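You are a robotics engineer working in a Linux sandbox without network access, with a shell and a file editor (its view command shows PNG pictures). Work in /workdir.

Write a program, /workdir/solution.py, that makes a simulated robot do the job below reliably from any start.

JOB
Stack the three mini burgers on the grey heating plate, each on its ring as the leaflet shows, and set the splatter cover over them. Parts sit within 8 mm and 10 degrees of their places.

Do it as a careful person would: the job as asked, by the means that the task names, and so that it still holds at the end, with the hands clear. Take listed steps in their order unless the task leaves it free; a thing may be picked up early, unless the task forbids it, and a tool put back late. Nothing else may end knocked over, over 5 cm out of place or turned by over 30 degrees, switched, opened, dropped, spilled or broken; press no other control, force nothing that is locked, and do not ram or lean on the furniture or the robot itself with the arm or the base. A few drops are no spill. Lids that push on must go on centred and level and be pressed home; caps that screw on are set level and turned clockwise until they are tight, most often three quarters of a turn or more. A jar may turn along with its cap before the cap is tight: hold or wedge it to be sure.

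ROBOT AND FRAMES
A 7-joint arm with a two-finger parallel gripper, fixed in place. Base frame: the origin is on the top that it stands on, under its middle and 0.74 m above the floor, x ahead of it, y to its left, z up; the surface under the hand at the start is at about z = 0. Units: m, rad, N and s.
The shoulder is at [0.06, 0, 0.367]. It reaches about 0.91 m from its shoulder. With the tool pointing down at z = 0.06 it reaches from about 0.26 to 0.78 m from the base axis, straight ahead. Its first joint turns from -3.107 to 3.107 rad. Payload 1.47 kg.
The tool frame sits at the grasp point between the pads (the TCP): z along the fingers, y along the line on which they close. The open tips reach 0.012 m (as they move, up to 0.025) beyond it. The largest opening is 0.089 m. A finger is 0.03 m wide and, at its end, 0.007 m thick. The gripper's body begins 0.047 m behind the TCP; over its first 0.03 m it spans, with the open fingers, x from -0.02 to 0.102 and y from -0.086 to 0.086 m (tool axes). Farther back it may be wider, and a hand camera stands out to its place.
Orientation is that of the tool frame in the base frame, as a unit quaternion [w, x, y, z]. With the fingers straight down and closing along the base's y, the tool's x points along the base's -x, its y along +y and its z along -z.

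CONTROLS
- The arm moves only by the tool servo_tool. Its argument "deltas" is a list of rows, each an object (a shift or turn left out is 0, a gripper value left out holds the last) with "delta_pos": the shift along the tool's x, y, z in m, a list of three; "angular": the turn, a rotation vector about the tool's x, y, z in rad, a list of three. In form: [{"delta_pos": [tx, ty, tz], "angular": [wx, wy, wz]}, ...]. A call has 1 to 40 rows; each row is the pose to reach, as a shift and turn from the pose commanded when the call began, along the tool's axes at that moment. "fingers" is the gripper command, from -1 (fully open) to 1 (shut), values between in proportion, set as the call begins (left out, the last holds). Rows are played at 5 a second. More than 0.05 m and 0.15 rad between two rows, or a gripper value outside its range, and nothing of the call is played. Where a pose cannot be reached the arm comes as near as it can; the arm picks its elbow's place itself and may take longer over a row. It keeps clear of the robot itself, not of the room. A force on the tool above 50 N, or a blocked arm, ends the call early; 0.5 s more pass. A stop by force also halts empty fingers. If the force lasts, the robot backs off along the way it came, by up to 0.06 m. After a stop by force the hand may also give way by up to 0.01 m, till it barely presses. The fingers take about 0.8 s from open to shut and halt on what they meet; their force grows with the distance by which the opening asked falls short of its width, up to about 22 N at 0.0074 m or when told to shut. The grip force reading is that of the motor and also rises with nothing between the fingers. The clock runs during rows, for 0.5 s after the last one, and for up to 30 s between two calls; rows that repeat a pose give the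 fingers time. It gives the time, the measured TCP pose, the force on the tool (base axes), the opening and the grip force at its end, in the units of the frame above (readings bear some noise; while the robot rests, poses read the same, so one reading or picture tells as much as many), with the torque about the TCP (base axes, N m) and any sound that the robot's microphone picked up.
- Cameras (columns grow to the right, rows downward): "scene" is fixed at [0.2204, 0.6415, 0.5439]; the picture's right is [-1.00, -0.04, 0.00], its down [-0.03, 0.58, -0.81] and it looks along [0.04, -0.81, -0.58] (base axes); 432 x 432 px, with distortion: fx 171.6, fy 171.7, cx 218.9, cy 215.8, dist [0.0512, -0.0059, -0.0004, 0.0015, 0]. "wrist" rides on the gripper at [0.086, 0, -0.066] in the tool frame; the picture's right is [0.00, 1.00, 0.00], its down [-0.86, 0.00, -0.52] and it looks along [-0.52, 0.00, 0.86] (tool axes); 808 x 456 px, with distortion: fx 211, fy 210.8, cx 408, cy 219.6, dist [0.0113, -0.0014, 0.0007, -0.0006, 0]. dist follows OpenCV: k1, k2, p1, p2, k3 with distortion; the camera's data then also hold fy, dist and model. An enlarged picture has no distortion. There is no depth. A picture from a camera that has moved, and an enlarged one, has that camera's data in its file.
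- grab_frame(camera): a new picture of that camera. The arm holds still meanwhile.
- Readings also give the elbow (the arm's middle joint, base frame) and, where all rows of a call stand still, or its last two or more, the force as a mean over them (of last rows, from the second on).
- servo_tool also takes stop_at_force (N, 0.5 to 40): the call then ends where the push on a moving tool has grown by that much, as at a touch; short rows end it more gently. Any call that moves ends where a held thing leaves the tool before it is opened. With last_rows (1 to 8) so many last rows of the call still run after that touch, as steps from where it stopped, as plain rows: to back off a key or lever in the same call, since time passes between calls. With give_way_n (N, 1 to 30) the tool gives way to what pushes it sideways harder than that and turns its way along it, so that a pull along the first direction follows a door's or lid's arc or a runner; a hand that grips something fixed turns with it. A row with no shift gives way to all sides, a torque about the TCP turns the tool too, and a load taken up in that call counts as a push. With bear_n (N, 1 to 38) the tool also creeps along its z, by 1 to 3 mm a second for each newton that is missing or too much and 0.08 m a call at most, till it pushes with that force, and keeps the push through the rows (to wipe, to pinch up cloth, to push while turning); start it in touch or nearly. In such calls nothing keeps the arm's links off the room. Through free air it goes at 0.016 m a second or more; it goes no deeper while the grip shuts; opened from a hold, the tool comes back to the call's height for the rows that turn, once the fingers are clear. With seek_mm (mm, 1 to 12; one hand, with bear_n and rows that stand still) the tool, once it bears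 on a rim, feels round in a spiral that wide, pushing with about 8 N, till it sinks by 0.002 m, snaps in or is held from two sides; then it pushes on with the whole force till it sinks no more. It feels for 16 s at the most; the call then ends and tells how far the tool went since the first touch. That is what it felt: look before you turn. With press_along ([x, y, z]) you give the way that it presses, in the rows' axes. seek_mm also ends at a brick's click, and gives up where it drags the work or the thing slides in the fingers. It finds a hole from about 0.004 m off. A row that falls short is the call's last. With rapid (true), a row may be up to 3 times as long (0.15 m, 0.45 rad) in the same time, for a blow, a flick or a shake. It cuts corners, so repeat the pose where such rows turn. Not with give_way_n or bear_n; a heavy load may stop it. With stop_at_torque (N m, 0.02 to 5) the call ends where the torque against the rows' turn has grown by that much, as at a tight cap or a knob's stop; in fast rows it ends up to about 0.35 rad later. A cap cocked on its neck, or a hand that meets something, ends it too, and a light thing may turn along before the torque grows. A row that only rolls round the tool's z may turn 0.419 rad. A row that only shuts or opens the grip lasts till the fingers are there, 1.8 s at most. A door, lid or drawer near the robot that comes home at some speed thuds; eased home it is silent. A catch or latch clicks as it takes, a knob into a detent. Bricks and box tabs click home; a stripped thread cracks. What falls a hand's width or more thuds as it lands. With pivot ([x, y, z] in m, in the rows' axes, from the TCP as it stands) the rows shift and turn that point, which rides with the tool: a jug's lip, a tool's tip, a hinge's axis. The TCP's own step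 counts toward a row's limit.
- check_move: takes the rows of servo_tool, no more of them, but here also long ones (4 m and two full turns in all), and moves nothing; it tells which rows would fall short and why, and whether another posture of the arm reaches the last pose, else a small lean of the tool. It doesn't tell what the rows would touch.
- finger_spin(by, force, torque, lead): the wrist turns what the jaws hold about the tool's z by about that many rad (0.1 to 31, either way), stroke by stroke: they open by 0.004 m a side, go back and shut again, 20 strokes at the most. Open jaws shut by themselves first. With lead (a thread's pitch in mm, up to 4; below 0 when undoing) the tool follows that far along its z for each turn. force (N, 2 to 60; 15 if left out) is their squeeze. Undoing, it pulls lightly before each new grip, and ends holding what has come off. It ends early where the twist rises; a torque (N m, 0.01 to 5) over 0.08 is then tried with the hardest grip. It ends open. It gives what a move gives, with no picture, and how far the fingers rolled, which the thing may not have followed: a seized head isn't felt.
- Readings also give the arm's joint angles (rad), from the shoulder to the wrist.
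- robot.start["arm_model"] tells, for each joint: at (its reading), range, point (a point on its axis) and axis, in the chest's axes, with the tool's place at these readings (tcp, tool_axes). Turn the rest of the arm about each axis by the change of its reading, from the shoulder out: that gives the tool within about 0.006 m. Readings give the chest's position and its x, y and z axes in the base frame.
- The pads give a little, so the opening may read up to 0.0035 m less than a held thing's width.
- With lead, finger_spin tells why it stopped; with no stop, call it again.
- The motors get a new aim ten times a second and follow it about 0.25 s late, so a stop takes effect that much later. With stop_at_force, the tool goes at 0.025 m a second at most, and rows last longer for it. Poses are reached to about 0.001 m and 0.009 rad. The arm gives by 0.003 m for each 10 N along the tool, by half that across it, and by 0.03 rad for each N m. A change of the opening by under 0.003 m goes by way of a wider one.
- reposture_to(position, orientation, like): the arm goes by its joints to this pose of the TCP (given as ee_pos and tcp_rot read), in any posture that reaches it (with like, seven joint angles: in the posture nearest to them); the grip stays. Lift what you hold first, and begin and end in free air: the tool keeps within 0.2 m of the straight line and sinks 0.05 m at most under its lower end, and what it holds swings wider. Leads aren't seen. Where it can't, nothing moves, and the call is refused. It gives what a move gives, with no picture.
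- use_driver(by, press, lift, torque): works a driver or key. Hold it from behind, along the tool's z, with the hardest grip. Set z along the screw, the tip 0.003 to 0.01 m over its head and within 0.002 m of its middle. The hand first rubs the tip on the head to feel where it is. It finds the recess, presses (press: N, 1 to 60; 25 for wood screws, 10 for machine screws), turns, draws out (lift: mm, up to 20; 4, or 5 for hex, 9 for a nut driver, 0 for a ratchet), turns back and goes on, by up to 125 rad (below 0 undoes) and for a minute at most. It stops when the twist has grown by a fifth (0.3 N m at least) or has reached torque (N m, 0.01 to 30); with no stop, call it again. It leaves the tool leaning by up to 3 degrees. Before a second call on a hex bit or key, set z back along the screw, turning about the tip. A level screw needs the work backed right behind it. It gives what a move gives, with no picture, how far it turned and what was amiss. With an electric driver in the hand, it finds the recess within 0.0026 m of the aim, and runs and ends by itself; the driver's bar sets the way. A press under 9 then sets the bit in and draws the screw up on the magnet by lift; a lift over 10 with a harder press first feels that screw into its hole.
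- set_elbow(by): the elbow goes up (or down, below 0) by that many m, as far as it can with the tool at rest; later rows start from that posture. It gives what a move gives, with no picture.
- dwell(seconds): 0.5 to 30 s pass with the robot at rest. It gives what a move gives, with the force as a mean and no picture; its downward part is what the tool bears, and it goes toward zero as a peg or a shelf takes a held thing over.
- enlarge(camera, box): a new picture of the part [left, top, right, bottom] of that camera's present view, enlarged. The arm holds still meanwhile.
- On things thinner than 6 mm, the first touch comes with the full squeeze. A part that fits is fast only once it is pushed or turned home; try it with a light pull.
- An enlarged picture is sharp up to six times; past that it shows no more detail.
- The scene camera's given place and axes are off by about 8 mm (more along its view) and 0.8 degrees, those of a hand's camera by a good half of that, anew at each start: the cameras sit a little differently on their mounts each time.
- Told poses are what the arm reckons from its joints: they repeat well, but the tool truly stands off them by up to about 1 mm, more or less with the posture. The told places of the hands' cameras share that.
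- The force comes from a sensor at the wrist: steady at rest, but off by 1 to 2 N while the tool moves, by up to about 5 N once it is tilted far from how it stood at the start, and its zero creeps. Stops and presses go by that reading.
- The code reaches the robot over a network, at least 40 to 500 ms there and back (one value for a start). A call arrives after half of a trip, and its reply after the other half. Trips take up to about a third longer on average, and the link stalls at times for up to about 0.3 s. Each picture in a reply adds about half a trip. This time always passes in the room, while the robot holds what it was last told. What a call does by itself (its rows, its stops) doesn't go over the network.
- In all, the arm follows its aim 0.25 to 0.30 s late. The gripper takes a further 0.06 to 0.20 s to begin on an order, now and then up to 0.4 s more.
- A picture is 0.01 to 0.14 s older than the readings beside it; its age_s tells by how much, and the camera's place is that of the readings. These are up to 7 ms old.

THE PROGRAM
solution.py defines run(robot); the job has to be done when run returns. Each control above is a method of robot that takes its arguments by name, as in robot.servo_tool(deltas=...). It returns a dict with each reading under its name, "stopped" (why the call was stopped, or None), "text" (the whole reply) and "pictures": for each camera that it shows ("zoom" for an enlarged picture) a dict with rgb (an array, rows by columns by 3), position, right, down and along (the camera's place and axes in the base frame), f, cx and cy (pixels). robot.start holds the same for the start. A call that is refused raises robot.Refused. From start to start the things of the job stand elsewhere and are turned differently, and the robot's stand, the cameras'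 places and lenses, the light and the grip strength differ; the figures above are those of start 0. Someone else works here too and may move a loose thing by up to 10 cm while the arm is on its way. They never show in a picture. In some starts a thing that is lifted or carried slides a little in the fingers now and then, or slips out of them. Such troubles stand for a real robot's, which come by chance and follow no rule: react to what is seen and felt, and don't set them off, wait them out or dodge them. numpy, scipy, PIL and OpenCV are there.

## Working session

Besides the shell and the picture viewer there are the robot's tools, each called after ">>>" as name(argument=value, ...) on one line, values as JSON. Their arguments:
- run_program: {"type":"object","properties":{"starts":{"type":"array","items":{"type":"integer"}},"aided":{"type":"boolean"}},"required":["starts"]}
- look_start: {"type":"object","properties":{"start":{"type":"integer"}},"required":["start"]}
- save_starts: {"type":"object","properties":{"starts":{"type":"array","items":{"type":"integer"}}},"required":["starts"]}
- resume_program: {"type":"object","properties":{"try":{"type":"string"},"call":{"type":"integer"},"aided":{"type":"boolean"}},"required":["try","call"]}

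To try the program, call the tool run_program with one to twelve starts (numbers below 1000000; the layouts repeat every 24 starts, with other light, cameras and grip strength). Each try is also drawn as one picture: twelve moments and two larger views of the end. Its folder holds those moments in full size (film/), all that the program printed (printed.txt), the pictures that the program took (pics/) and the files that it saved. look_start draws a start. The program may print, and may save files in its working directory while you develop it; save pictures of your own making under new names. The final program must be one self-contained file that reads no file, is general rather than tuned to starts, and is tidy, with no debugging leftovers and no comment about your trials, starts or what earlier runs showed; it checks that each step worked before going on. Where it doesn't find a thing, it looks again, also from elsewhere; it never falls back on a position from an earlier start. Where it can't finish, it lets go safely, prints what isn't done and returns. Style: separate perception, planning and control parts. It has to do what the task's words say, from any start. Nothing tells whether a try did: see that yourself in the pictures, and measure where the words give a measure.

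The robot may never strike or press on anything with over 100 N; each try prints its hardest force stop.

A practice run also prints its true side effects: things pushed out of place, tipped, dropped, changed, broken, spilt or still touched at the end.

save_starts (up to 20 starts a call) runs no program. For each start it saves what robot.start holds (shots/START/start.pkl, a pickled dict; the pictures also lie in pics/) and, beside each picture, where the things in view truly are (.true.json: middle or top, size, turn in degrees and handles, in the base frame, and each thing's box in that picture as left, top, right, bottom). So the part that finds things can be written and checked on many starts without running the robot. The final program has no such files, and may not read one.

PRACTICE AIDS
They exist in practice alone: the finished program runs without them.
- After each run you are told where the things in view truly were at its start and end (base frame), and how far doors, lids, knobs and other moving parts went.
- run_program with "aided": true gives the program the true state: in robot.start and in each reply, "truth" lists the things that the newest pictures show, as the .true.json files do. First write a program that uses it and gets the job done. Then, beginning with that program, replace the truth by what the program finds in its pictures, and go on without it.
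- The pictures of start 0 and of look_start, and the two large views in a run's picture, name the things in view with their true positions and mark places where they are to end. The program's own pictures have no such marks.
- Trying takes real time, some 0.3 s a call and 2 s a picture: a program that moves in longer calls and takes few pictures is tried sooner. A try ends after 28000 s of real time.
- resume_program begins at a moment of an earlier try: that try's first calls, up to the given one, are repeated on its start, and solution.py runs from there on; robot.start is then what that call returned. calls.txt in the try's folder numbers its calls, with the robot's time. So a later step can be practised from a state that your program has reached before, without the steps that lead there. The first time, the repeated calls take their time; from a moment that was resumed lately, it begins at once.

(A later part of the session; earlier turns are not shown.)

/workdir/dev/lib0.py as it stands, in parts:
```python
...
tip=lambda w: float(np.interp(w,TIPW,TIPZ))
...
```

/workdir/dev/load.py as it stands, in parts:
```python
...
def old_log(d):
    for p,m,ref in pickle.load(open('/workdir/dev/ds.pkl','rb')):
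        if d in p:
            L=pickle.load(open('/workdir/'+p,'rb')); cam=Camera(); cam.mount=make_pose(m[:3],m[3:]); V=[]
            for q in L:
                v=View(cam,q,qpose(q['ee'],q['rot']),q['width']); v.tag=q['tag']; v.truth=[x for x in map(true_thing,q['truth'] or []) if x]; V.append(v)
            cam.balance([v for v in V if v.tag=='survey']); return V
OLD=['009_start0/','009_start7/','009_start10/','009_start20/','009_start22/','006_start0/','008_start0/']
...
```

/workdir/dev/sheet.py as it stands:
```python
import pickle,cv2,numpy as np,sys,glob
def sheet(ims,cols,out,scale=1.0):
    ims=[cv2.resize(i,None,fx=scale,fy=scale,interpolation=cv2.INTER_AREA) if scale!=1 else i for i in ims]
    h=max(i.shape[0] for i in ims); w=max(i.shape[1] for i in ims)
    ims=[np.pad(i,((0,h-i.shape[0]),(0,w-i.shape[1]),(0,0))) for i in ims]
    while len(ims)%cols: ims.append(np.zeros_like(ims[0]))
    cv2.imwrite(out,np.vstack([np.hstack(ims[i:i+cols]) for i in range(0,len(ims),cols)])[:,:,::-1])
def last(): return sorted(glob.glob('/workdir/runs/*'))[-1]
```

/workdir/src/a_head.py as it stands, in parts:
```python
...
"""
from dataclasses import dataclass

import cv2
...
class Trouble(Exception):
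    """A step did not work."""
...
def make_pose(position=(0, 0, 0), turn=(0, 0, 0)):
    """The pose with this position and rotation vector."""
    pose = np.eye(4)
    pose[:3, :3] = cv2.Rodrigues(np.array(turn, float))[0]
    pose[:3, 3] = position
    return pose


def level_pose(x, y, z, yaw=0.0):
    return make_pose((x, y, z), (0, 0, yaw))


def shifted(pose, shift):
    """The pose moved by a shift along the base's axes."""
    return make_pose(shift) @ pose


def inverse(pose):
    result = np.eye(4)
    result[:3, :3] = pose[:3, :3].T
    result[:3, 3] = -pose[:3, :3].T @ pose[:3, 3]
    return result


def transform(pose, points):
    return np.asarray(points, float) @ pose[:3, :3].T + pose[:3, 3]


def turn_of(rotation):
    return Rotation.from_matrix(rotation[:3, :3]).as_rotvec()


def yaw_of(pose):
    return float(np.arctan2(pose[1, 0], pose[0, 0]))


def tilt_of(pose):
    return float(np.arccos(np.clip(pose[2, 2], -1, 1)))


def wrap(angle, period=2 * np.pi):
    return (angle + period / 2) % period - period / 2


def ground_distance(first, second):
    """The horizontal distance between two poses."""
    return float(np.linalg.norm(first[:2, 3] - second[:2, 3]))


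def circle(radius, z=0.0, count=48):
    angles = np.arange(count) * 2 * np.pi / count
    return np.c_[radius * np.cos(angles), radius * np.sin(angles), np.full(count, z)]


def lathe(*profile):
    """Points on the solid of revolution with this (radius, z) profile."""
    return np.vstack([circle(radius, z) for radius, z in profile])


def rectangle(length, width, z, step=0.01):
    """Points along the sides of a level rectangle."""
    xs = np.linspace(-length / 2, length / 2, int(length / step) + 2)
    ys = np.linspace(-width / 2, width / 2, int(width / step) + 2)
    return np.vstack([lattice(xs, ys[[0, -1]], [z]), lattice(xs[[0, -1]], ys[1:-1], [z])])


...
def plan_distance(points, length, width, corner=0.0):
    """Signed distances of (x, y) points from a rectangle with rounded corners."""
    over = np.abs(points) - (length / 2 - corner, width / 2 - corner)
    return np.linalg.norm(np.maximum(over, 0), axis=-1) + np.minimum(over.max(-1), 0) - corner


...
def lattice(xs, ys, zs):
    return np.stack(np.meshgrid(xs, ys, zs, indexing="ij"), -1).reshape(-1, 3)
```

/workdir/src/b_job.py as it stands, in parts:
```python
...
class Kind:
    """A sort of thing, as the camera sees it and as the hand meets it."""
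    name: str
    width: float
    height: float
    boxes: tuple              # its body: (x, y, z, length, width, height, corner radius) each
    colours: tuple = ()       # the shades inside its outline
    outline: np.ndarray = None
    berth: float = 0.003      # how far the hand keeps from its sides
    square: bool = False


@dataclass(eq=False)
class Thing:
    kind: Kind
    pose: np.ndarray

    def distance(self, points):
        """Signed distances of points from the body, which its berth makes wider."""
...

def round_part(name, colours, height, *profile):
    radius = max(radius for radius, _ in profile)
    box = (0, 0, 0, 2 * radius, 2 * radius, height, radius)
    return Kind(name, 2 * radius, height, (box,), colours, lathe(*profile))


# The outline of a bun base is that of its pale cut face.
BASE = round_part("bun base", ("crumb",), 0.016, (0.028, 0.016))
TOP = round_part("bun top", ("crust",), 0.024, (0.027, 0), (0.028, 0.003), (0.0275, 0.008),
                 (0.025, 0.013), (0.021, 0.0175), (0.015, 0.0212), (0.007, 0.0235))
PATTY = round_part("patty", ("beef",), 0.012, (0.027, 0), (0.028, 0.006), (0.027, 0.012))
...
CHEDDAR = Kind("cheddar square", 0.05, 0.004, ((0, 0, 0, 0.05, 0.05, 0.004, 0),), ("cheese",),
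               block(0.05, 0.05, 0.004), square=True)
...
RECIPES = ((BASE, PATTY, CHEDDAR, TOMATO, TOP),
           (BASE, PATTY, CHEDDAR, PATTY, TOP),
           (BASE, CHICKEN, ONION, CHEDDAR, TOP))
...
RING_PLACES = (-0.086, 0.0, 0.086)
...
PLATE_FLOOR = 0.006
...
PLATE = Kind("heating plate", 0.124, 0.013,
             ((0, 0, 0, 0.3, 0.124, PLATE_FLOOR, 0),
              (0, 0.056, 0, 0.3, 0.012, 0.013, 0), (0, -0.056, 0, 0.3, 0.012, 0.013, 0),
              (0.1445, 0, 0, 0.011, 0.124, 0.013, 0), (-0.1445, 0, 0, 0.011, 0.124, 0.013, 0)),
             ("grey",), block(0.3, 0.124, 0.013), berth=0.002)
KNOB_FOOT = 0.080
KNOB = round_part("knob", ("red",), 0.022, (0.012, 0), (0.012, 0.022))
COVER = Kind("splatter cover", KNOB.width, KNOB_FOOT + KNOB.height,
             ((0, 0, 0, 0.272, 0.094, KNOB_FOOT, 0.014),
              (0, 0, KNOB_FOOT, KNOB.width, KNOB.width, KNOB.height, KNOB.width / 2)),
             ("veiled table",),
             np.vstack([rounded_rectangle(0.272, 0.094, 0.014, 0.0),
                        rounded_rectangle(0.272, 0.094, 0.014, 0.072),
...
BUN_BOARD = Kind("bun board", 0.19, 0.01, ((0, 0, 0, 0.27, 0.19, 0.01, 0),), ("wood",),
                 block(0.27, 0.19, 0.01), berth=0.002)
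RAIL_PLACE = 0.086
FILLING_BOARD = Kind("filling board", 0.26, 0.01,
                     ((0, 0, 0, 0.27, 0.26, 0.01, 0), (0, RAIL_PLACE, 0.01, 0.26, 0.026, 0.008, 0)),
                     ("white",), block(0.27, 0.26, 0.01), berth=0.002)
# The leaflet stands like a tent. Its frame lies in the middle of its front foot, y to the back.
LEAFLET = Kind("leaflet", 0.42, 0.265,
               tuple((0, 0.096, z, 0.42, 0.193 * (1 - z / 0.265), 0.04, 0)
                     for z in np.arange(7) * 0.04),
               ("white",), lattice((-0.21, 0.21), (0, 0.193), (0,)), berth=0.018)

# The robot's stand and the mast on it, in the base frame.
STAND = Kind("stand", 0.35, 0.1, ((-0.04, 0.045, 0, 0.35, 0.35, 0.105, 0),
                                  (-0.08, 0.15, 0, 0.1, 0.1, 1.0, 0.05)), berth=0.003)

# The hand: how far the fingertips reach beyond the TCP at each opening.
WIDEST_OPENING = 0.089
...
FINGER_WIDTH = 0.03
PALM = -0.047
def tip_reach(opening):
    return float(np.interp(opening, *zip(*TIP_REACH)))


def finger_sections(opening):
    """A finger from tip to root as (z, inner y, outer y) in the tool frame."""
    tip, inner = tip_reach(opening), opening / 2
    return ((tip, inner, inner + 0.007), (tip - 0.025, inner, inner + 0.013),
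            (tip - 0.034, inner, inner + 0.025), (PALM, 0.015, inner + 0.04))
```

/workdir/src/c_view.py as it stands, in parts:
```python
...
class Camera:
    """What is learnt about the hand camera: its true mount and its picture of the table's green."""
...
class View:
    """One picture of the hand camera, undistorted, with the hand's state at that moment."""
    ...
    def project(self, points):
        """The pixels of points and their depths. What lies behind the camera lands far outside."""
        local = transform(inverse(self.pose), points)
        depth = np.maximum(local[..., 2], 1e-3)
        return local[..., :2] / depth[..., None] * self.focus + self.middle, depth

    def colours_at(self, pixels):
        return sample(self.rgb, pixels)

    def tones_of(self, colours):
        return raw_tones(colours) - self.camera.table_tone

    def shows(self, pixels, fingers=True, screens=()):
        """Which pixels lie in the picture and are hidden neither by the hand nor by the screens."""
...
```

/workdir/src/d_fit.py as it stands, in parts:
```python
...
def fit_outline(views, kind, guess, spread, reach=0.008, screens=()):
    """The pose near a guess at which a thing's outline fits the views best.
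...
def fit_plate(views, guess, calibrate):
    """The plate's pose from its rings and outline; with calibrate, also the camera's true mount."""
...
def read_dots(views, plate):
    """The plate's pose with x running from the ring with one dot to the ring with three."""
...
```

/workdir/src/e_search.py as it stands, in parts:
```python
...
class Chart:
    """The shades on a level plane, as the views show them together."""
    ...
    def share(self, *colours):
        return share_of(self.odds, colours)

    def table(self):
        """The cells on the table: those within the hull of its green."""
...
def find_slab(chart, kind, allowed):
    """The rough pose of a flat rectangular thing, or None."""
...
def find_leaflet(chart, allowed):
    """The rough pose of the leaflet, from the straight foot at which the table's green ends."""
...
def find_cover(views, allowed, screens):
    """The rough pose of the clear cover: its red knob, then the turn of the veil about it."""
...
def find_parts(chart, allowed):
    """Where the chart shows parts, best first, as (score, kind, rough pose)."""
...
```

```bash
cd /workdir; python - <<'E'
s=open('src/b_job.py').read()
a=s.index('LEAFLET = Kind'); b=s.index("# The robot's stand")
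s=s[:a]+'''LEAFLET = Kind("leaflet", 0.42, 0.265,
               tuple((0, 0.096 + 0.277 * z, z, 0.42, 0.193 - 0.555 * z, 0.034, 0)
                     for z in np.arange(8) * 0.034),
               outline=np.vstack([lattice((-0.215, 0.215), (-0.004, 0.193), [0]),
                                  lattice((-0.215, 0.215), [0.147], [0.27])]), berth=0.016)

'''+s[b:]
s=s.replace('''(-0.08, 0.15, 0, 0.1, 0.1, 1.0, 0.05)), berth=0.003)''','''(-0.08, 0.15, 0, 0.1, 0.1, 1.0, 0.05)),
             outline=np.vstack([lattice((-0.2, 0.135), (-0.13, 0.22), (0.05, 0.1)), circle(0.125)]))''')
s=s.replace('''    square: bool = False
''','''    squeeze: float = 0.002    # by how much the opening asked falls short of its width
    square: bool = False
''')
s=s.replace('''def round_part(name, colours, height, *profile):''','''def round_part(name, colours, height, *profile, **more):''').replace("colours, lathe(*profile))","colours, lathe(*profile), **more)")
s=s.replace('0.016, (0.028, 0.016))','0.016, (0.0277, 0.016), squeeze=0.003)').replace("(0.007, 0.0235))","(0.007, 0.0235), squeeze=0.003)")
open('src/b_job.py','w').write(s)
E
cat > src/f_scene.py <<'E'


# =============================================================================
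# Perception: the scene
# =============================================================================

ROUGH = (0.01, 0.01, 0.006, 0.12, 0.12, 0.3)        # spreads of a part's pose, as for FLAT
RESTING = (0.004, 0.004, 0.0007, 0.035, 0.035, 0.1)
ANYWHERE = (0.01, 0.01, 0.02, 0.3, 0.3, 0.3)
IN_HAND = (0.004, 0.0007, 0.003, 0.03, 0.08, 0.03)
FOUND = 0.45                                        # the least support of a fit that counts


class Scene:
    """What is known of the things on the table."""

    def __init__(self):
        self.stand = Thing(STAND, np.eye(4))
        self.plate = self.cover = self.leaflet = self.table = None
        self.boards, self.loose = [], []
        self.stacks = [[] for _ in RECIPES]

    def things(self, but=None):
        known = [self.stand, self.plate, self.cover, self.leaflet, *self.boards, *self.loose,
                 *(part for stack in self.stacks for part in stack)]
        return [thing for thing in known if thing is not None and thing is not but]

    def screens(self):
        """The corners of the tall things that hide others."""
        return [transform(thing.pose, thing.kind.outline)
                for thing in (self.stand, self.leaflet) if thing is not None]

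    def clearance(self, points, but=None, radii=0.0):
        """How near these points, or balls round them, come to the table or to a thing."""
        least = np.min(points[:, 2] - radii)
        for thing in self.things(but):
            near = np.linalg.norm(points[:, :2] - thing.pose[:2, 3], axis=1) - radii
            if near.min() < thing.kind.extent + min(least, 0.03):
                least = min(least, np.min(thing.distance(points) - radii))
        return float(least)

    def ground(self, points, but=None):
        """The height of whatever lies under these points."""
        return np.max([thing.heights(points) for thing in self.things(but)
                       if thing not in (self.stand, self.leaflet)], axis=0)

    def next_place(self, ring):
        """The pose for the next part on a ring."""
        height = PLATE_FLOOR + sum(part.kind.height for part in self.stacks[ring])
        return self.plate.pose @ make_pose((RING_PLACES[ring], 0, height))

    def lies_on_plate(self, part):
        foot = transform(part.pose, circle(part.kind.width / 2 + 0.004))
        return bool(self.plate.heights(foot).any())

    def move_plate(self, pose):
        """Takes note of a new pose of the plate, with the burgers on it."""
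        change = pose @ inverse(self.plate.pose)
        for thing in [self.plate] + [part for stack in self.stacks for part in stack]:
            thing.pose = change @ thing.pose


def open_table(scene, chart):
    """The cells of the table that are not under the robot's stand."""
    return chart.table() & (scene.stand.distance(CELLS) > 0)


def sight_plate(scene, views):
    """The plate's rough pose."""
    chart = Chart(views, PLATE_FLOOR, scene.screens())
    pose = find_slab(chart, PLATE, open_table(scene, chart))
    if pose is None:
        raise Trouble("the heating plate is not in sight")
    return pose


def read_furniture(scene, views):
    """Finds the table, the boards, the leaflet and the cover."""
    scene.leaflet = None
    chart = Chart(views, 0.006, scene.screens())
    scene.table, scene.boards = open_table(scene, chart), []
    for kind in (BUN_BOARD, FILLING_BOARD):
        pose = find_slab(chart, kind, scene.table)
        if pose is None:
            raise Trouble(f"the {kind.name} is not in sight")
        if kind is FILLING_BOARD:
            pose = turn_to_rail(chart, pose, scene)
        pose = fit_outline(views, kind, pose, FLAT, 0.012, scene.screens()).pose
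        scene.boards.append(Thing(kind, level_pose(*pose[:2, 3], 0, yaw_of(pose))))
    bare = scene.table & np.all([thing.distance(CELLS) > 0.01
                                 for thing in [scene.plate] + scene.boards], axis=0)
    pose = find_leaflet(Chart(views, 0.0, scene.screens()), bare)
    if pose is None:
        raise Trouble("the leaflet is not in sight")
    scene.leaflet = Thing(LEAFLET, pose)


def turn_to_rail(chart, pose, scene):
    """The filling board's pose, turned by quarters till its rail lies under the cheddar."""
    cheese = CELLS[(chart.share(*CHEDDAR.colours) > 0.5) & scene.table]

    def on_rail(pose):
        local = transform(inverse(pose), cheese)[:, :2] - (0, RAIL_PLACE)
        return (plan_distance(local, 0.26, CHEDDAR.width) < 0).sum()

    return max((pose @ level_pose(0, 0, 0, quarter * np.pi / 2) for quarter in range(4)), key=on_rail)


def read_cover(scene, views):
    pose = find_cover(views, scene.table, scene.screens())
    if pose is None:
        raise Trouble("the splatter cover is not in sight")
    scene.cover = Thing(COVER, pose)


def sight_parts(scene, views, z=0.018):
    """The parts that these views show, but for those in the burgers, best first."""
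    parts = []
    for score, kind, pose in find_parts(Chart(views, z, scene.screens()), scene.table):
        stacked = any(part.kind is kind and ground_distance(part.pose, pose) < 0.045
                      for stack in scene.stacks for part in stack)
        if score > 0.3 and not stacked:
            parts.append(Thing(kind, shifted(pose, (0, 0, z - kind.height * 0.7))))
    return parts


def read_parts(scene, views):
    """Lists the loose parts. Tells whether all that the burgers still need are among them."""
    wanted = Counter(kind for recipe, stack in zip(RECIPES, scene.stacks)
                     for kind in recipe[len(stack):])
    scene.loose = []
    for part in sight_parts(scene, views):
        if wanted[part.kind] > 0:
            fit = locate(scene, part, best_views(scene, views, part))
            if fit is not None:
                part.pose = fit.pose
                wanted[part.kind] -= 1
                scene.loose.append(part)
    return not +wanted


def best_views(scene, views, thing, count=3):
    """The views that show a thing whole and from nearest above."""
    def quality(view):
        rim = view.project(transform(thing.pose, circle(0.03, 0.01)))[0]
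        ray = view.pose[:3, 3] - thing.pose[:3, 3]
        return view.shows(rim[None], screens=scene.screens()).mean() ** 4 * ray[2] / (ray @ ray)

    return sorted(views, key=quality, reverse=True)[:count]


def rest_poses(scene, part, pose):
    """The ways in which a part near this pose can rest on what lies under it."""
    radius = part.kind.width / 2
    foot = np.vstack([circle(radius), circle(radius * 0.7, count=32), circle(radius * 0.3, count=12)])
    steps = np.linspace(-0.5, 0.5, 41)
    slopes = lattice(steps, steps, [0])
    shifts = np.vstack([np.zeros(3), circle(0.003, count=6), circle(0.006, count=8)])
    middle = transform(pose, (0, 0, part.kind.height / 2))
    rests = []
    for heights in scene.ground(middle + shifts[:, None] + foot, but=part):
        levels = (heights - slopes @ foot.T).max(1)
        best = (levels + 0.002 * np.linalg.norm(slopes, axis=1)).argmin()
        if all(abs(levels[best] - z) > 0.002 or np.linalg.norm(slopes[best] - slope) > 0.08
               for z, slope in rests):
            rests.append((levels[best], slopes[best]))
    poses = []
    for z, slope in rests:
        tilt = make_pose(turn=np.cross(slope, (0, 0, 1)))
        foot_middle = middle - tilt[:3, 2] * part.kind.height / 2
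        poses.append(shifted(tilt @ level_pose(0, 0, 0, yaw_of(pose)), (*foot_middle[:2], z)))
    return poses


def locate(scene, part, views):
    """The fit of a part that lies within about a centimetre of its known pose, or None."""
    def fit(guess, spread, reach):
        return fit_outline(views, part.kind, guess, spread, reach, scene.screens())

    turns = np.radians((0, 30, 60) if part.kind.square else (0,))
    rough = min((fit(part.pose @ level_pose(0, 0, 0, turn), ROUGH, 0.012) for turn in turns),
                key=lambda each: each.cost)
    best = min((fit(pose, RESTING, 0.005) for pose in rest_poses(scene, part, rough.pose)),
               key=lambda each: each.cost)
    if len(views) > 1 and best.support < 0.7:
        free = fit(rough.pose, ANYWHERE, 0.008)
        if free.support > max(0.7, best.support + 0.2):
            best = free
    return best if best.support > FOUND and best.sight > 0.2 else None


def locate_held(view, kind, in_hand):
    """The pose of a held part in the tool frame, or None if the fingers are empty."""
    fit = fit_outline([view], kind, view.tool @ in_hand, IN_HAND, 0.008)
    if fit.support < FOUND:
        return None
    return inverse(view.tool) @ fit.pose


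def locate_cover(scene, views, guess, spread):
    """The cover's fit: its knob tells where it is, its faint outline how it is turned."""
    to_knob = make_pose((0, 0, KNOB_FOOT))
    knob = fit_outline(views, KNOB, guess @ to_knob, spread, 0.008, scene.screens())
    if knob.support < FOUND:
        return None
    about_knob = (0.0005, 0.0005, 0.0005, spread[3], spread[4], 0.05)
    return fit_outline(views, COVER, knob.pose @ inverse(to_knob), about_knob, 0.008, scene.screens())
E
cat > src/g_plan.py <<'E'


# =============================================================================
# Planning
# =============================================================================

SHOULDER = np.array([0.06, 0.0])
LEANS = (0, 0.15, 0.3, 0.45, 0.6, 0.75, -0.15, -0.3, -0.45)
TIP_GAP = 0.0025        # between the fingertips and the underside of the part they hold
LEAST_ROOM = 0.001      # between the hand and anything else, beyond that thing's berth
SPARE_OPENING = 0.016
LOOK_HEIGHT = 0.10
HOVER = 0.05


def hand_down(position, yaw, lean=0.0):
    """The pose of a hand that points down with its camera toward yaw; lean raises the camera."""
    return level_pose(*position, yaw) @ make_pose(turn=(0, -lean, 0)) @ np.diag([1, -1, -1, 1.0])


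def hand_out(bearing, radius, z, lean=0.0):
    """A hand at this bearing and distance from the shoulder, with its camera outside."""
    x, y = SHOULDER + radius * np.array([np.cos(bearing), np.sin(bearing)])
    return hand_down((x, y, z), bearing, lean)


def bearing_of(pose):
    return float(np.arctan2(pose[1, 3] - SHOULDER[1], pose[0, 3] - SHOULDER[0]))


def twist_of(tool):
    """How far the wrist is turned from having the camera outside."""
    return wrap(yaw_of(tool) - bearing_of(tool))


def raised(pose, height):
    return shifted(pose, (0, 0, height))


@lru_cache(maxsize=None)
def hand_points(opening):
    """Points on the fingers and on the gripper's body, in the tool frame."""
    z, inner, outer = np.array(finger_sections(opening))[::-1].T
    xs = np.linspace(-FINGER_WIDTH / 2, FINGER_WIDTH / 2, 5)
    fingers = [lattice(xs, np.outer((-1, 1), (np.interp(level, z, inner),
                                              np.interp(level, z, outer))).ravel(), [level])
               for level in z[-1] - np.array([0, 0.005, 0.012, 0.025, 0.034, 0.045])]
    half = finger_sections(opening)[-1][2] + 0.004
    body = [lattice(np.linspace(-0.024, 0.106, 9), np.linspace(-half, half, 9), [PALM + 0.004]),
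            rectangle(0.15, 2 * half, PALM - 0.03, 0.02) + (0.031, 0, 0),
            rectangle(0.15, 0.12, PALM - 0.06, 0.02) + (0.031, 0, 0)]
    return np.vstack(fingers + body)


def body_points(kind):
    """Points on a carried thing, in its own frame."""
    _, _, _, length, width, height, corner = kind.boxes[0]
    if corner < width / 2:
        return np.vstack([rectangle(length, width, z, 0.015) for z in (0, height)])
    return np.vstack([circle(width / 2, z, 16) for z in (0, height)])


class Kinematics:
    """The arm's chain of joints, from the model that the robot tells."""

    def __init__(self, start):
        model, chest = start["arm_model"], np.array(start["chest position"])
        self.home, self.limits = np.array(model["at"]), np.array(model["range"])
        self.points = np.array(model["point"]) + chest
        self.axes = np.array(model["axis"]) / np.linalg.norm(model["axis"], axis=1)[:, None]
        self.tool = make_pose(np.array(model["tcp"]) + chest, turn_of(np.array(model["tool_axes"]).T))

    def chain(self, joints):
        """The tool's pose, and a point on each joint's axis and its direction."""
        pose, points, axes = np.eye(4), [], []
        for point, axis, angle in zip(self.points, self.axes, joints - self.home):
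            points.append(pose[:3, :3] @ point + pose[:3, 3])
            axes.append(pose[:3, :3] @ axis)
            turn = make_pose(turn=axis * angle)
            turn[:3, 3] = point - turn[:3, :3] @ point
            pose = pose @ turn
        return pose @ self.tool, np.array(points), np.array(axes)

    def solve(self, tool):
        """The joints that reach a pose with the elbow upright, or None."""
        joints = np.array([bearing_of(tool), 0.3, 0, 2.0, 0, 0.8, -twist_of(tool)])
        for round_ in range(45):
            pose, points, axes = self.chain(joints)
            error = np.r_[tool[:3, 3] - pose[:3, 3], 0.3 * turn_of(tool @ inverse(pose))]
            if np.linalg.norm(error) < 1e-4 and (abs(joints[2]) < 0.01 or round_ > 30):
                return joints if joints[3] > 0.45 else None
            jacobian = np.vstack([np.cross(axes, pose[:3, 3] - points).T, 0.3 * axes.T])
            solver = jacobian.T @ np.linalg.inv(jacobian @ jacobian.T + 1e-4 * np.eye(6))
            step = solver @ error
            if round_ < 30:
                step -= (np.eye(7) - solver @ jacobian)[:, 2] * joints[2]
            step *= min(1, 0.5 / (np.abs(step).max() + 1e-9))
            joints = np.clip(joints + step, self.limits[:, 0] + 0.04, self.limits[:, 1] - 0.04)
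        return None


@dataclass
class Load:
    """A thing in the hand, and its pose in the tool frame."""
    thing: Thing
    pose: np.ndarray


class Planner:
    """Chooses grips, ways to set things down, viewpoints and routes that keep clear of the scene."""

    def __init__(self, kinematics, scene):
        self.kinematics, self.scene = kinematics, scene

    def room(self, tool, opening, load=None, but=None):
        """The clearance of the hand, with its load, at a pose."""
        points = hand_points(round(opening, 3))
        if load is not None:
            points = np.vstack([points, transform(load.pose, body_points(load.thing.kind))])
        return self.scene.clearance(transform(tool, points), load.thing if load else but)

    def arm_room(self, joints):
        """The clearance of the forearm and the wrist."""
        points = self.kinematics.chain(joints)[1]
        balls = np.vstack([np.linspace(points[3], points[4], 5), np.linspace(points[5], points[6], 3)])
        return self.scene.clearance(balls, radii=0.06)

    def reaches(self, *tools):
        for tool in tools:
            joints = self.kinematics.solve(tool)
            if joints is None or self.arm_room(joints) < 0:
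                return False
        return True

    def cheapest(self, options, thing, shut, wide, lift):
        """Of (cost, tool pose) options, the best at which the fingers can open and shut on a thing.

        A pose may be raised by up to lift to clear what lies under the fingertips.
        """
        best_cost, best = np.inf, None
        for cost, tool, axis in sorted(options, key=lambda option: option[0]):
            if cost >= best_cost:
                break
            for height in np.arange(0, lift + 1e-6, 0.001):
                pose = shifted(tool, axis * height)
                if all(self.room(pose, opening, but=thing) > LEAST_ROOM for opening in (shut, wide)):
                    break
            else:
                continue
            way = [shifted(pose, axis * height) for height in (0.005, 0.015, 0.03, HOVER)]
            room = min(self.room(each, wide, but=thing) for each in way)
            cost += 100 * height + 100 * max(0, 0.006 - room)
            if room > LEAST_ROOM and cost < best_cost and self.reaches(pose, way[-1]):
                best_cost, best = cost, pose
        return best

    def grip(self, part, near=None):
        """The tool pose for gripping a part by its sides, or None."""
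        kind = part.kind
        on_rail = kind is CHEDDAR and part.pose[2, 3] > 0.014
        gap = -TIP_GAP if on_rail else TIP_GAP / 2 if kind is CHEDDAR else TIP_GAP
        options = []
        for yaw in np.radians(np.arange(0, 360, 90 if kind.square else 15)):
            for lean in LEANS:
                # A leaning finger meets the part with the lower corner of its tip.
                along = min(FINGER_WIDTH / 2, 0.003 / max(1e-6, abs(np.sin(lean))))
                contact = (np.sign(lean) * (along - FINGER_WIDTH / 2), 0, tip_reach(kind.width))
                tool = (part.pose @ hand_down((0, 0, gap + along * abs(np.sin(lean))), yaw, lean)
                        @ make_pose(np.negative(contact)))
                cost = abs(lean) * (1.5 if lean > 0 else 2.5) + posture_cost(tool, near)
                options.append((cost, tool, part.pose[:3, 2]))
        lift = max(0.0, min(0.004, kind.height - 0.003 - gap))
        return self.cheapest(options, part, kind.width, kind.width + SPARE_OPENING, lift)

    def cover_grip(self, near=None):
        """The tool pose for gripping the cover by its knob, or None."""
        cover = self.scene.cover
        height = KNOB_FOOT + 0.003 + tip_reach(KNOB.width)
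        options = []
        for yaw in np.radians((90, 270, 0, 180)):
            for lean in (0, 0.15):
                tool = cover.pose @ hand_down((0, 0, height + lean * 0.015), yaw, lean)
                cost = abs(np.cos(yaw)) + 3 * lean + posture_cost(tool, near)
                options.append((cost, tool, cover.pose[:3, 2]))
        return self.cheapest(options, cover, KNOB.width, KNOB.width + 2 * SPARE_OPENING, 0)

    def set_down(self, load, goal, near=None):
        """The tool pose that sets a load down on a goal, turned as its shape allows, or None."""
        kind = load.thing.kind
        step = 180 if kind is COVER else 90 if kind.square else 15
        tools = [goal @ level_pose(0, 0, 0, yaw) @ inverse(load.pose)
                 for yaw in np.radians(np.arange(0, 360, step))]
        options = [(posture_cost(tool, near), tool, goal[:3, 2]) for tool in tools]
        return self.cheapest(options, load.thing, kind.width, kind.width + SPARE_OPENING, 0.006)

    def viewpoint(self, tool, opening):
        """A pose above a grip, and aside if it can be, from which the thing shows at another angle."""
        aside = [tool[:3, 1] * 0.06, tool[:3, 1] * -0.06, tool[:3, 0] * -0.05, np.zeros(3)]
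        poses = [shifted(tool, shift * (1, 1, 0) + (0, 0, height))
                 for height in (LOOK_HEIGHT, LOOK_HEIGHT + 0.05, HOVER) for shift in aside]
        for pose in poses:
            if self.room(pose, opening) > 0.02 and self.reaches(pose):
                return pose
        return raised(tool, HOVER)

    def parking_place(self, part):
        """The nearest place on bare table where a part is out of the way and easy to grip again."""
        cells = CELLS[::4, ::4][cv2.erode(self.scene.table.astype(np.uint8), np.ones((31, 31)),
                                          borderValue=0)[::4, ::4] > 0]
        radius = np.linalg.norm(cells[:, :2] - SHOULDER, axis=1)
        cells = cells[(radius > 0.25) & (radius < 0.62) & (cells[:, 0] > 0)]
        room = np.min([thing.distance(cells + (0, 0, 0.002)) - (0.05 if thing.kind.height > 0.05 else 0)
                       for thing in self.scene.things(but=part)], axis=0)
        cost = np.linalg.norm(cells - part.pose[:3, 3], axis=1) + 20 * np.maximum(0, 0.06 - room)
        return [level_pose(*cells[index]) for index in cost.argsort()[:40:8] if room[index] > 0.035]

    def line_is_clear(self, start, goal, opening, load):
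        """Whether a straight way is no tighter than its ends, or wide enough anyway."""
        count = int(np.linalg.norm(goal[:3, 3] - start[:3, 3]) / 0.015) + 3
        rooms = [self.room(between(start, goal, part), opening, load) for part in np.linspace(0, 1, count)]
        return min(rooms) > min(0.015, rooms[0], rooms[-1]) - 0.002

    def sweep_is_clear(self, start, goal, opening, load, least):
        for joints in np.linspace(start, goal, int(np.abs(goal - start).max() / 0.07) + 3):
            if self.room(self.kinematics.chain(joints)[0], opening, load) < least \
                    or self.arm_room(joints) < 0:
                return False
        return True

    def routes(self, joints, goal, opening, load):
        """Clear routes to a pose as lists of joint angles, the lowest first."""
        start, end = self.kinematics.chain(joints)[0], self.kinematics.solve(goal)
        if end is None:
            return
        least = min(0.02, self.room(start, opening, load), self.room(goal, opening, load)) - 0.003
        bearing = (bearing_of(start) + bearing_of(goal)) / 2
        turn = level_pose(0, 0, 0, -(twist_of(start) + twist_of(goal)) / 2)
        for z in (0.0, 0.13, 0.17, 0.22, 0.28, 0.34):
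            first, last = ([raised(pose, z - pose[2, 3])] if z > pose[2, 3] + 0.01 else []
                           for pose in (start, goal))
            middles = [[]] + [[hand_out(bearing, radius, z) @ turn] for radius in (0.4, 0.3) if z]
            for middle in middles:
                route = [self.kinematics.solve(pose) for pose in first + middle + last] + [end]
                if all(each is not None for each in route) and all(
                        self.sweep_is_clear(a, b, opening, load, least)
                        for a, b in zip([joints] + route, route)):
                    yield route


def posture_cost(tool, near):
    """Dislike of a twisted or sideways tipped hand, and of leaving a pose already taken."""
    cost = 0.06 * twist_of(tool) ** 2 + 1.5 * abs(tool[2, 1])
    if near is not None:
        cost += 0.8 * np.linalg.norm(turn_of(inverse(near) @ tool))
    return cost
E
cat > src/h_control.py <<'E'


# =============================================================================
# Control
# =============================================================================

TOUCH_FORCE = 3.5


class Arm:
    """The robot's controls in terms of poses, with its latest readings."""

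    def __init__(self, robot):
        self.robot, self.reading = robot, robot.start
        self.camera = Camera()

    @property
    def tool(self):
        w, x, y, z = self.reading["tcp_rot"]
        return make_pose(self.reading["ee_pos"], Rotation.from_quat([x, y, z, w]).as_rotvec())

    @property
    def joints(self):
        return np.array(self.reading["joint angles"])

    @property
    def opening(self):
        return self.reading["width"]

    def call(self, control, **arguments):
        try:
            reply = getattr(self.robot, control)(**arguments)
        except self.robot.Refused as refusal:
            raise Trouble(f"{control} was refused: {refusal}") from None
        if "ee_pos" in reply:
            self.reading = reply
        return reply

    def look(self):
        picture = self.call("grab_frame", camera="wrist")["pictures"]["wrist"]
        return View(self.camera, picture, self.tool, self.opening)

    def is_at(self, pose, tolerance=0.003):
        shift, turn = difference(self.tool, pose)
        return shift < tolerance and turn < 10 * tolerance

    def slide(self, goal, step=0.025, guarded=False):
        """Moves the tool along a straight line. Tells whether it got there without a stop."""
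        change = inverse(self.tool) @ goal
        shift, turn = change[:3, 3], turn_of(change)
        count = int(min(39, max(np.linalg.norm(shift) / step, np.linalg.norm(turn) / 0.1))) + 1
        rows = [{"delta_pos": (shift * part).tolist(), "angular": (turn * part).tolist()}
                for part in np.arange(1, count + 1) / count]
        guard = {"stop_at_force": TOUCH_FORCE} if guarded else {}
        return not self.call("servo_tool", deltas=rows, **guard)["stopped"] and self.is_at(goal)

    def swing(self, tool, joints):
        """Moves by the joints to a pose."""
        x, y, z, w = Rotation.from_matrix(tool[:3, :3]).as_quat().tolist()
        self.call("reposture_to", position=tool[:3, 3].tolist(), orientation=[w, x, y, z],
                  like=joints.tolist())
        return self.is_at(tool, 0.008)

    def set_fingers(self, opening):
        command = float(np.clip(1 - 2 * opening / WIDEST_OPENING, -1, 1))
        self.call("servo_tool", deltas=[{}], fingers=command)
E
python - <<'E'
s=open('/workdir/src/a_head.py').read()
s=s.replace("from dataclasses import dataclass\n","from collections import Counter\nfrom dataclasses import dataclass\nfrom functools import cached_property, lru_cache\n")
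s=s.replace('''def circle(''','''def difference(first, second):
    """The distance and the angle between two poses."""
    change = inverse(first) @ second
    return float(np.linalg.norm(change[:3, 3])), float(np.linalg.norm(turn_of(change)))


def between(first, second, part):
    """The pose that lies this part of the way from one pose to another."""
    change = inverse(first) @ second
    return first @ make_pose(change[:3, 3] * part, turn_of(change) * part)


def circle(''',1)
open('/workdir/src/a_head.py','w').write(s)
s=open('/workdir/src/b_job.py').read()
s=s.replace('''    square: bool = False
''','''    square: bool = False

    @cached_property
    def extent(self):
        """The radius of a circle about its origin that holds it, with its berth."""
        return self.berth + max(np.hypot(abs(x) + length / 2, abs(y) + width / 2)
                                for x, y, _, length, width, _, _ in self.boxes)
''')
open('/workdir/src/b_job.py','w').write(s)
E
cat > /tmp/v.py <<'E'
exec(open('/workdir/dev/load.py').read())
K=Kinematics(pickle.load(open('shots/0/start.pkl','rb')))
for d in OLD[:5]:
    V=old_log(d); S=V[:9]; sc=Scene(); t0=time.time()
    T={(t.kind.name,tuple(t.centre)):t for v in V[:9] for t in v.truth}
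    f=fit_plate(S,sight_plate(sc,S[:5]),True); sc.plate=Thing(PLATE,read_dots(S[5:],f.pose))
    read_furniture(sc,S); read_cover(sc,S); print(d,read_parts(sc,S),time.time()-t0)
    pl=Planner(K,sc)
    for p in sc.loose:
        t=min([t for t in T.values() if t.kind is p.kind],key=lambda t:ground_distance(t.pose,p.pose))
        c=transform(p.pose,(0,0,p.kind.height/2)); t0=time.time(); g=pl.grip(p); t1=time.time()
        s='%-8s %s err %s tilt %2.0f/%2.0f'%(p.kind.name[:8],t.centre,((c-t.centre)*1000).round(1),np.degrees(tilt_of(p.pose)),t.tilt)
        if g is None: print(s,'NO GRIP'); continue
        ih=inverse(g)@p.pose; sd=pl.set_down(Load(p,ih),sc.next_place(1)); t2=time.time()
        r=next(pl.routes(K.solve(raised(g,HOVER)),raised(sd,HOVER),0.056,Load(p,ih)),None) if sd is not None else None
        print(s,'twist %5.2f lean %5.2f'%(twist_of(g),np.arcsin((inverse(p.pose)@g)[2,0])),'set','%.2f'%twist_of(sd) if sd is not None else None,'route',r and len(r),'t %.2f %.2f %.2f'%(t1-t0,t2-t1,time.time()-t2))
E
python /tmp/v.py
```

```text
009_start0/ True 7.838936805725098
cheddar  [ 0.414 -0.52   0.02 ] err [ 1.9  1.1 -1.4] tilt  1/ 0 twist -0.60 lean  0.00 set -0.82 route 3 t 0.01 0.04 0.09
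cheddar  [ 0.414 -0.608  0.02 ] err [ 2.1  1.1 -1.6] tilt  2/ 0 twist -0.52 lean -0.00 set -0.82 route 3 t 0.01 0.04 0.12
cheddar  [ 0.414 -0.432  0.02 ] err [ 1.2 -0.  -0.1] tilt  2/ 0 twist -0.70 lean  0.00 set -0.82 route 3 t 0.01 0.04 0.07
bun base [0.524 0.268 0.008] err [-0.6  2.9 -1.7] tilt  0/ 0 twist -0.02 lean  0.00 set -0.56 route 4 t 0.04 0.04 0.15
bun base [0.185 0.306 0.015] err [-0.7  1.5 -2.2] tilt 17/18 twist -1.36 lean  0.00 set -0.82 route 3 t 0.02 0.06 0.11
patty    [ 0.276 -0.401  0.016] err [0.9 0.6 0.2] tilt  1/ 0 twist  0.06 lean -0.00 set -0.82 route 1 t 0.02 0.06 0.03
patty    [ 0.234 -0.513  0.016] err [ 1.1  0.7 -0.3] tilt  2/ 0 twist  0.17 lean -0.00 set -0.82 route 1 t 0.01 0.06 0.03
chicken  [ 0.178 -0.3    0.008] err [ 0.9  0.8 -1.4] tilt  1/ 0 twist  1.35 lean -0.00 set -0.82 route 1 t 0.09 0.06 0.07
tomato s [ 0.435 -0.699  0.005] err [ 2.4  1.3 -2.6] tilt  3/ 0 twist -0.13 lean  0.45 set -0.03 route None t 0.69 0.01 0.52
bun base [0.201 0.058 0.018] err [ 0.6  1.  -1.5] tilt  1/ 0 twist -0.18 lean -0.30 set -0.55 route 3 t 0.48 0.04 0.09
patty    [ 0.558 -0.449  0.006] err [ 2.3  1.6 -1. ] tilt  0/ 0 twist -0.59 lean  0.00 set -0.82 route 3 t 0.04 0.06 0.07
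bun top  [0.406 0.161 0.017] err [0.5 1.9 1.1] tilt 11/12 twist -0.39 lean  0.00 set -0.82 route 3 t 0.02 0.06 0.07
onion ri [ 0.32  -0.683  0.006] err [ 0.9  2.1 -1. ] tilt  2/ 0 twist -0.35 lean  0.15 set -0.03 route 3 t 0.05 0.01 0.11
bun top  [0.433 0.026 0.012] err [0.6 0.3 0.3] tilt  3/ 0 twist  0.81 lean  0.00 set -0.82 route 3 t 0.04 0.06 0.08
bun top  [0.292 0.02  0.02 ] err [-0.   1.8 -0.2] tilt 18/18 twist  1.25 lean -0.00 set -0.82 route 1 t 0.04 0.06 0.09
009_start7/ True 7.645817041397095
bun base [-0.042  0.465  0.008] err [ 0.4  1.  -0.9] tilt  0/ 0 twist  1.64 lean  0.15 set -1.01 route 3 t 0.21 0.07 0.15
bun base [0.306 0.254 0.008] err [ 1.3 -0.5 -0.1] tilt  0/ 0 twist -0.10 lean  0.30 set -1.01 route 3 t 0.26 0.07 0.18
cheddar  [0.563 0.023 0.02 ] err [ 0.5  0.2 -0.4] tilt  3/ 0 twist -0.83 lean -0.00 set -1.00 route 1 t 0.01 0.04 0.03
cheddar  [ 0.625 -0.039  0.02 ] err [ 1.1  0.9 -0.7] tilt  3/ 0 twist -0.71 lean  0.00 set -1.00 route 3 t 0.01 0.04 0.08
cheddar  [ 0.687 -0.102  0.02 ] err [ 1.3  1.9 -0.8] tilt  4/ 0 twist -0.64 lean -0.00 set -1.00 route 3 t 0.01 0.04 0.10
patty    [ 0.569 -0.276  0.016] err [ 1.5 -0.1 -1.2] tilt  1/ 0 twist -0.25 lean  0.00 set -1.00 route 1 t 0.01 0.06 0.04
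bun base [0.028 0.313 0.018] err [ 0.3  0.6 -0.5] tilt  1/ 0 twist -0.10 lean -0.00 set -1.00 route 1 t 0.02 0.06 0.04
tomato s [0.752 0.017 0.005] err [-0.2  1.1 -0.3] tilt  2/ 0 twist -0.25 lean -0.00 set -1.00 route 3 t 0.02 0.06 0.10
patty    [ 0.681 -0.298  0.006] err [ 1.   0.8 -0.5] tilt  2/ 0 twist  0.45 lean  0.00 set -1.00 route 3 t 0.01 0.06 0.11
chicken  [ 0.391 -0.07   0.015] err [ 0.4 -0.2 -0.1] tilt 13/18 twist -0.44 lean -0.00 set -1.00 route 1 t 0.03 0.06 0.05
bun top  [0.19  0.464 0.012] err [ 1.2 -0.3 -0.2] tilt  4/ 0 twist  0.94 lean  0.00 set -1.00 route 3 t 0.03 0.06 0.10
patty    [ 0.276 -0.009  0.006] err [0.8 0.4 0.1] tilt  2/ 0 twist -0.48 lean -0.00 set -1.00 route 1 t 0.02 0.06 0.03
bun top  [0.297 0.417 0.012] err [ 0.7 -0.4 -0.1] tilt  3/ 0 twist  1.75 lean  0.00 set -1.00 route 3 t 0.13 0.06 0.12
onion ri [ 0.601 -0.191  0.016] err [0.3 0.7 0.3] tilt  3/ 0 twist -0.68 lean  0.00 set -1.00 route 1 t 0.01 0.06 0.04
bun top  [0.29  0.151 0.018] err [0.9 0.5 2. ] tilt  2/ 0 twist -0.07 lean -0.00 set 0.05 route 1 t 0.04 0.01 0.01
009_start10/ True 7.420420169830322
cheddar  [ 0.426 -0.592  0.02 ] err [ 0.2  0.1 -0. ] tilt  2/ 0 twist -0.49 lean -0.00 set -0.74 route 3 t 0.01 0.04 0.11
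bun base [0.277 0.28  0.008] err [0.9 0.5 0.1] tilt  1/ 0 twist -0.18 lean  0.00 set -1.52 route 3 t 0.01 0.09 0.06
cheddar  [ 0.42  -0.505  0.02 ] err [ 0.5  0.7 -0.5] tilt  2/ 0 twist -0.56 lean  0.00 set -0.74 route 3 t 0.01 0.04 0.08
cheddar  [ 0.432 -0.68   0.02 ] err [-0.2  0.6  0.1] tilt  2/ 0 twist -0.44 lean  0.45 set 0.84 route 3 t 0.09 0.05 0.17
bun base [ 0.343 -0.002  0.018] err [-0.2  0.3 -0.3] tilt  0/ 0 twist  0.05 lean -0.00 set -1.52 route 3 t 0.02 0.08 0.09
bun base [ 0.503 -0.022  0.008] err [-0.4 -0.3 -0.4] tilt  0/ 0 twist  1.90 lean -0.00 set -1.52 route 4 t 0.08 0.09 0.24
patty    [ 0.292 -0.144  0.013] err [-0.4  0.4 -0.4] tilt  2/ 3 twist  1.42 lean  0.15 set 0.05 route 1 t 0.37 0.02 0.07
tomato s [ 0.529 -0.461  0.005] err [ 0.1 -0.2 -0.8] tilt  2/ 0 twist -2.13 lean -0.00 set -1.52 route 3 t 0.12 0.09 0.08
chicken  [ 0.138 -0.293  0.008] err [ 0.3  1.  -0.4] tilt  2/ 0 twist  0.33 lean -0.00 set -1.52 route 1 t 0.02 0.09 0.06
bun top  [0.38  0.21  0.022] err [-0.4 -0.5 -0. ] tilt  0/ 0 twist -0.05 lean  0.00 set -1.52 route 3 t 0.01 0.09 0.08
onion ri [ 0.079 -0.614  0.006] err [-1.3  0.4  0.4] tilt  2/ 0 twist -0.26 lean  0.00 set -1.52 route 1 t 0.01 0.09 0.03
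patty    [ 0.252 -0.748  0.014] err [ 1.7  1.8 -0.6] tilt 17/17 twist -0.10 lean  0.60 set 0.05 route 3 t 0.87 0.01 0.08
bun top  [0.402 0.122 0.019] err [-0.3 -0.1  0.5] tilt 15/17 twist -0.21 lean  0.00 set -1.52 route 3 t 0.01 0.09 0.08
patty    [ 0.186 -0.49   0.012] err [ 1.3  0.6 -0.3] tilt 12/14 twist  1.09 lean -0.00 set -1.52 route 1 t 0.03 0.10 0.09
bun top  [0.24  0.002 0.022] err [ 0.3 -0.3  0.5] tilt  5/ 0 twist -0.78 lean -0.15 set -1.51 route 1 t 0.46 0.09 0.03
009_start20/ True 7.48906135559082
bun base [0.294 0.349 0.014] err [ 0.3  0.2 -0.6] tilt  1/ 0 twist -0.11 lean  0.15 set -0.08 route 1 t 0.14 0.02 0.02
bun base [0.257 0.782 0.008] err [-0.5  0.7 -0.9] tilt  0/ 0 twist -0.06 lean  0.45 set -0.08 route 3 t 0.84 0.01 0.09
bun base [0.223 0.461 0.018] err [ 0.2  0.3 -0.7] tilt  0/ 0 twist -0.08 lean -0.00 set 1.49 route 1 t 0.01 0.10 0.05
cheddar  [ 0.414 -0.158  0.02 ] err [-0.1 -0.2 -0.6] tilt  1/ 0 twist -1.13 lean  0.00 set 0.70 route 3 t 0.01 0.04 0.10
cheddar  [ 0.414 -0.07   0.02 ] err [ 0.3  0.7 -0.4] tilt  2/ 0 twist -1.36 lean  0.00 set 0.70 route 3 t 0.02 0.04 0.11
cheddar  [0.414 0.018 0.02 ] err [ 0.5  0.1 -0.9] tilt  3/ 0 twist  1.53 lean  0.00 set 0.70 route 3 t 0.02 0.04 0.07
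patty    [0.243 0.05  0.016] err [ 0.5 -0.3 -1.2] tilt  3/ 0 twist  0.24 lean -0.15 set 0.96 route 1 t 0.69 0.06 0.03
patty    [ 0.203 -0.137  0.016] err [ 0.9 -0.5 -0.1] tilt  1/ 0 twist  0.89 lean  0.15 set -0.08 route 1 t 0.21 0.02 0.07
tomato s [ 0.293 -0.063  0.015] err [ 0.3  0.2 -0.7] tilt  2/ 0 twist  0.29 lean  0.00 set 0.70 route 1 t 0.02 0.06 0.04
bun top  [0.538 0.649 0.012] err [-0.3  0.9  0.4] tilt  2/ 0 twist  0.26 lean  0.45 set -0.08 route 3 t 0.91 0.01 0.10
bun top  [0.46  0.544 0.012] err [0.1 0.7 0.5] tilt  3/ 0 twist  0.47 lean  0.00 set 1.49 route 3 t 0.02 0.10 0.08
chicken  [0.13  0.273 0.008] err [ 0.1 -0.7 -0.6] tilt  2/ 0 twist  0.16 lean -0.00 set 0.96 route 1 t 0.06 0.06 0.04
patty    [ 0.123 -0.225  0.006] err [ 0.1 -0.  -0.7] tilt  2/ 0 twist  0.24 lean  0.00 set 1.49 route 1 t 0.02 0.09 0.06
onion ri [ 0.332 -0.186  0.016] err [ 1.1 -0.8  0.3] tilt  1/ 0 twist -0.34 lean  0.00 set 1.23 route 1 t 0.02 0.08 0.05
bun top  [0.238 0.603 0.022] err [ 0.6  0.4 -0.2] tilt  4/ 0 twist  0.84 lean -0.00 set 1.49 route 1 t 0.02 0.10 0.04
009_start22/ False 7.412241220474243
bun base [0.414 0.539 0.008] err [-1.7 -0.8 -0.4] tilt  1/ 0 twist  0.02 lean -0.00 set 1.07 route 3 t 0.01 0.07 0.09
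cheddar  [ 0.414 -0.258  0.02 ] err [-0.7  0.5 -0.3] tilt  2/ 0 twist -0.93 lean  0.00 set 1.07 route 3 t 0.01 0.04 0.10
patty    [ 0.2   -0.037  0.016] err [ 0.1 -0.1  0. ] tilt  2/ 0 twist -0.00 lean -0.30 set 1.06 route 3 t 0.45 0.07 0.09
cheddar  [ 0.414 -0.17   0.02 ] err [-0.6 -0.2 -0.3] tilt  2/ 0 twist -1.11 lean  0.00 set 1.07 route 3 t 0.01 0.04 0.10
cheddar  [ 0.414 -0.082  0.02 ] err [-0.3 -0.2 -0.5] tilt  2/ 0 twist -1.33 lean -0.00 set 1.07 route 3 t 0.02 0.04 0.11
patty    [ 0.139 -0.352  0.006] err [ 0.9 -0.4  0.7] tilt  2/ 0 twist  0.06 lean  0.00 set 1.07 route 3 t 0.01 0.07 0.10
bun base [0.147 0.648 0.018] err [-0.4 -1.8  0.6] tilt  0/ 0 twist -0.05 lean -0.00 set 1.07 route 3 t 0.01 0.07 0.08
patty    [ 0.057 -0.263  0.006] err [ 0.9 -0.7  0.8] tilt  3/ 0 twist -0.26 lean -0.00 set 1.07 route 3 t 0.02 0.07 0.12
tomato s [ 0.551 -0.105  0.005] err [-0.9  0.8 -0.5] tilt  1/ 0 twist  0.12 lean  0.00 set 1.07 route 3 t 0.01 0.07 0.21
chicken  [ 0.236 -0.199  0.018] err [ 0.2 -0.4 -0.3] tilt  1/ 0 twist  0.11 lean  0.00 set 1.07 route 3 t 0.02 0.07 0.09
bun top  [0.288 0.42  0.018] err [-0.1 -0.9  0.3] tilt 14/14 twist -1.21 lean  0.00 set 1.07 route 3 t 0.02 0.07 0.10
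bun top  [0.141 0.43  0.022] err [ 1.4 -0.6  0.5] tilt  4/ 0 twist  1.01 lean  0.00 set 1.07 route 1 t 0.02 0.07 0.03
bun top  [0.3   0.268 0.02 ] err [ 0.4 -0.7  2.1] tilt  7/ 5 twist  1.67 lean  0.00 set 1.07 route 1 t 0.17 0.07 0.04
onion ri [ 0.331 -0.089  0.016] err [-0.5 -0.4  0.9] tilt  4/ 0 twist -0.08 lean -0.00 set 1.07 route 3 t 0.04 0.07 0.08
```

```bash
cd /workdir; cat > /tmp/v.py <<'E'
exec(open('/workdir/dev/load.py').read())
K=Kinematics(pickle.load(open('shots/0/start.pkl','rb')))
V=old_log(OLD[0]); S=V[:9]; sc=Scene()
f=fit_plate(S,sight_plate(sc,S[:5]),True); sc.plate=Thing(PLATE,read_dots(S[5:],f.pose))
read_furniture(sc,S); read_cover(sc,S); read_parts(sc,S); pl=Planner(K,sc)
for r in (0.12,0.14,0.16,0.18,0.2):
    for z in (0.03,0.08,0.13,0.2):
        q=K.solve(hand_out(0.39,r,z)); print(r,z,q if q is None else (q.round(2),round(pl.arm_room(q),3),round(pl.room(hand_out(0.39,r,z),0.07),3)))
p=[p for p in sc.loose if p.kind is TOMATO][0]; g=pl.grip(p); ih=inverse(g)@p.pose; sd=pl.set_down(Load(p,ih),sc.next_place(1))
for z in (0,.05,.1,.15,.2): print(K.solve(raised(g,z)),K.solve(raised(sd,z)))
v=old_log(OLD[4]); 
for w in v[:9]:
    px=w.project(circle(0.012,0.016,12)+(0.16,0.065,0))[0][None]
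    if w.shows(px).all(): print(np.median(w.tones_of(w.colours_at(px))[0],0))
E
python /tmp/v.py
```

```text
0.12 0.03 None
0.12 0.08 None
0.12 0.13 None
0.12 0.2 None
0.14 0.03 None
0.14 0.08 None
0.14 0.13 None
0.14 0.2 None
0.16 0.03 None
0.16 0.08 None
0.16 0.13 None
0.16 0.2 None
0.18 0.03 None
0.18 0.08 None
0.18 0.13 None
0.18 0.2 None
0.2 0.03 (array([ 0.39,  0.33, -0.  ,  3.09,  0.  , -0.28, -0.  ]), 0.071, -0.006)
0.2 0.08 None
0.2 0.13 None
0.2 0.2 (array([ 0.39, -0.9 , -0.  ,  3.11,  0.  ,  0.92, -0.  ]), 0.082, 0.109)
[-1.0633  1.4539 -0.0096  0.6992 -0.0716  0.5883  0.1957] [-0.7194  0.7013 -0.0077  2.9952  0.0266 -1.0045  0.0434]
[-1.0632  1.2942 -0.008   0.8513 -0.0732  0.596   0.1951] [-0.7296  0.3486  0.0081  3.1148  0.0442 -0.7716  0.0257]
[-1.0623  1.178  -0.008   0.9198 -0.069   0.6435  0.1896] None
[-1.0614  1.0892 -0.008   0.9366 -0.0637  0.7154  0.1827] None
[-1.0618  1.0267 -0.0056  0.9052 -0.0609  0.8092  0.1761] None
[ 0.2456  0.2244 -0.433 ]
[ 0.2494  0.2172 -0.3838]
[ 0.2486  0.224  -0.412 ]
[ 0.2502  0.2228 -0.3958]
[ 0.2508  0.2325 -0.452 ]
[ 0.2513  0.2295 -0.524 ]
[ 0.2459  0.2247 -0.333 ]
[ 0.2532  0.222  -0.4549]
[ 0.2526  0.2331 -0.5194]
```

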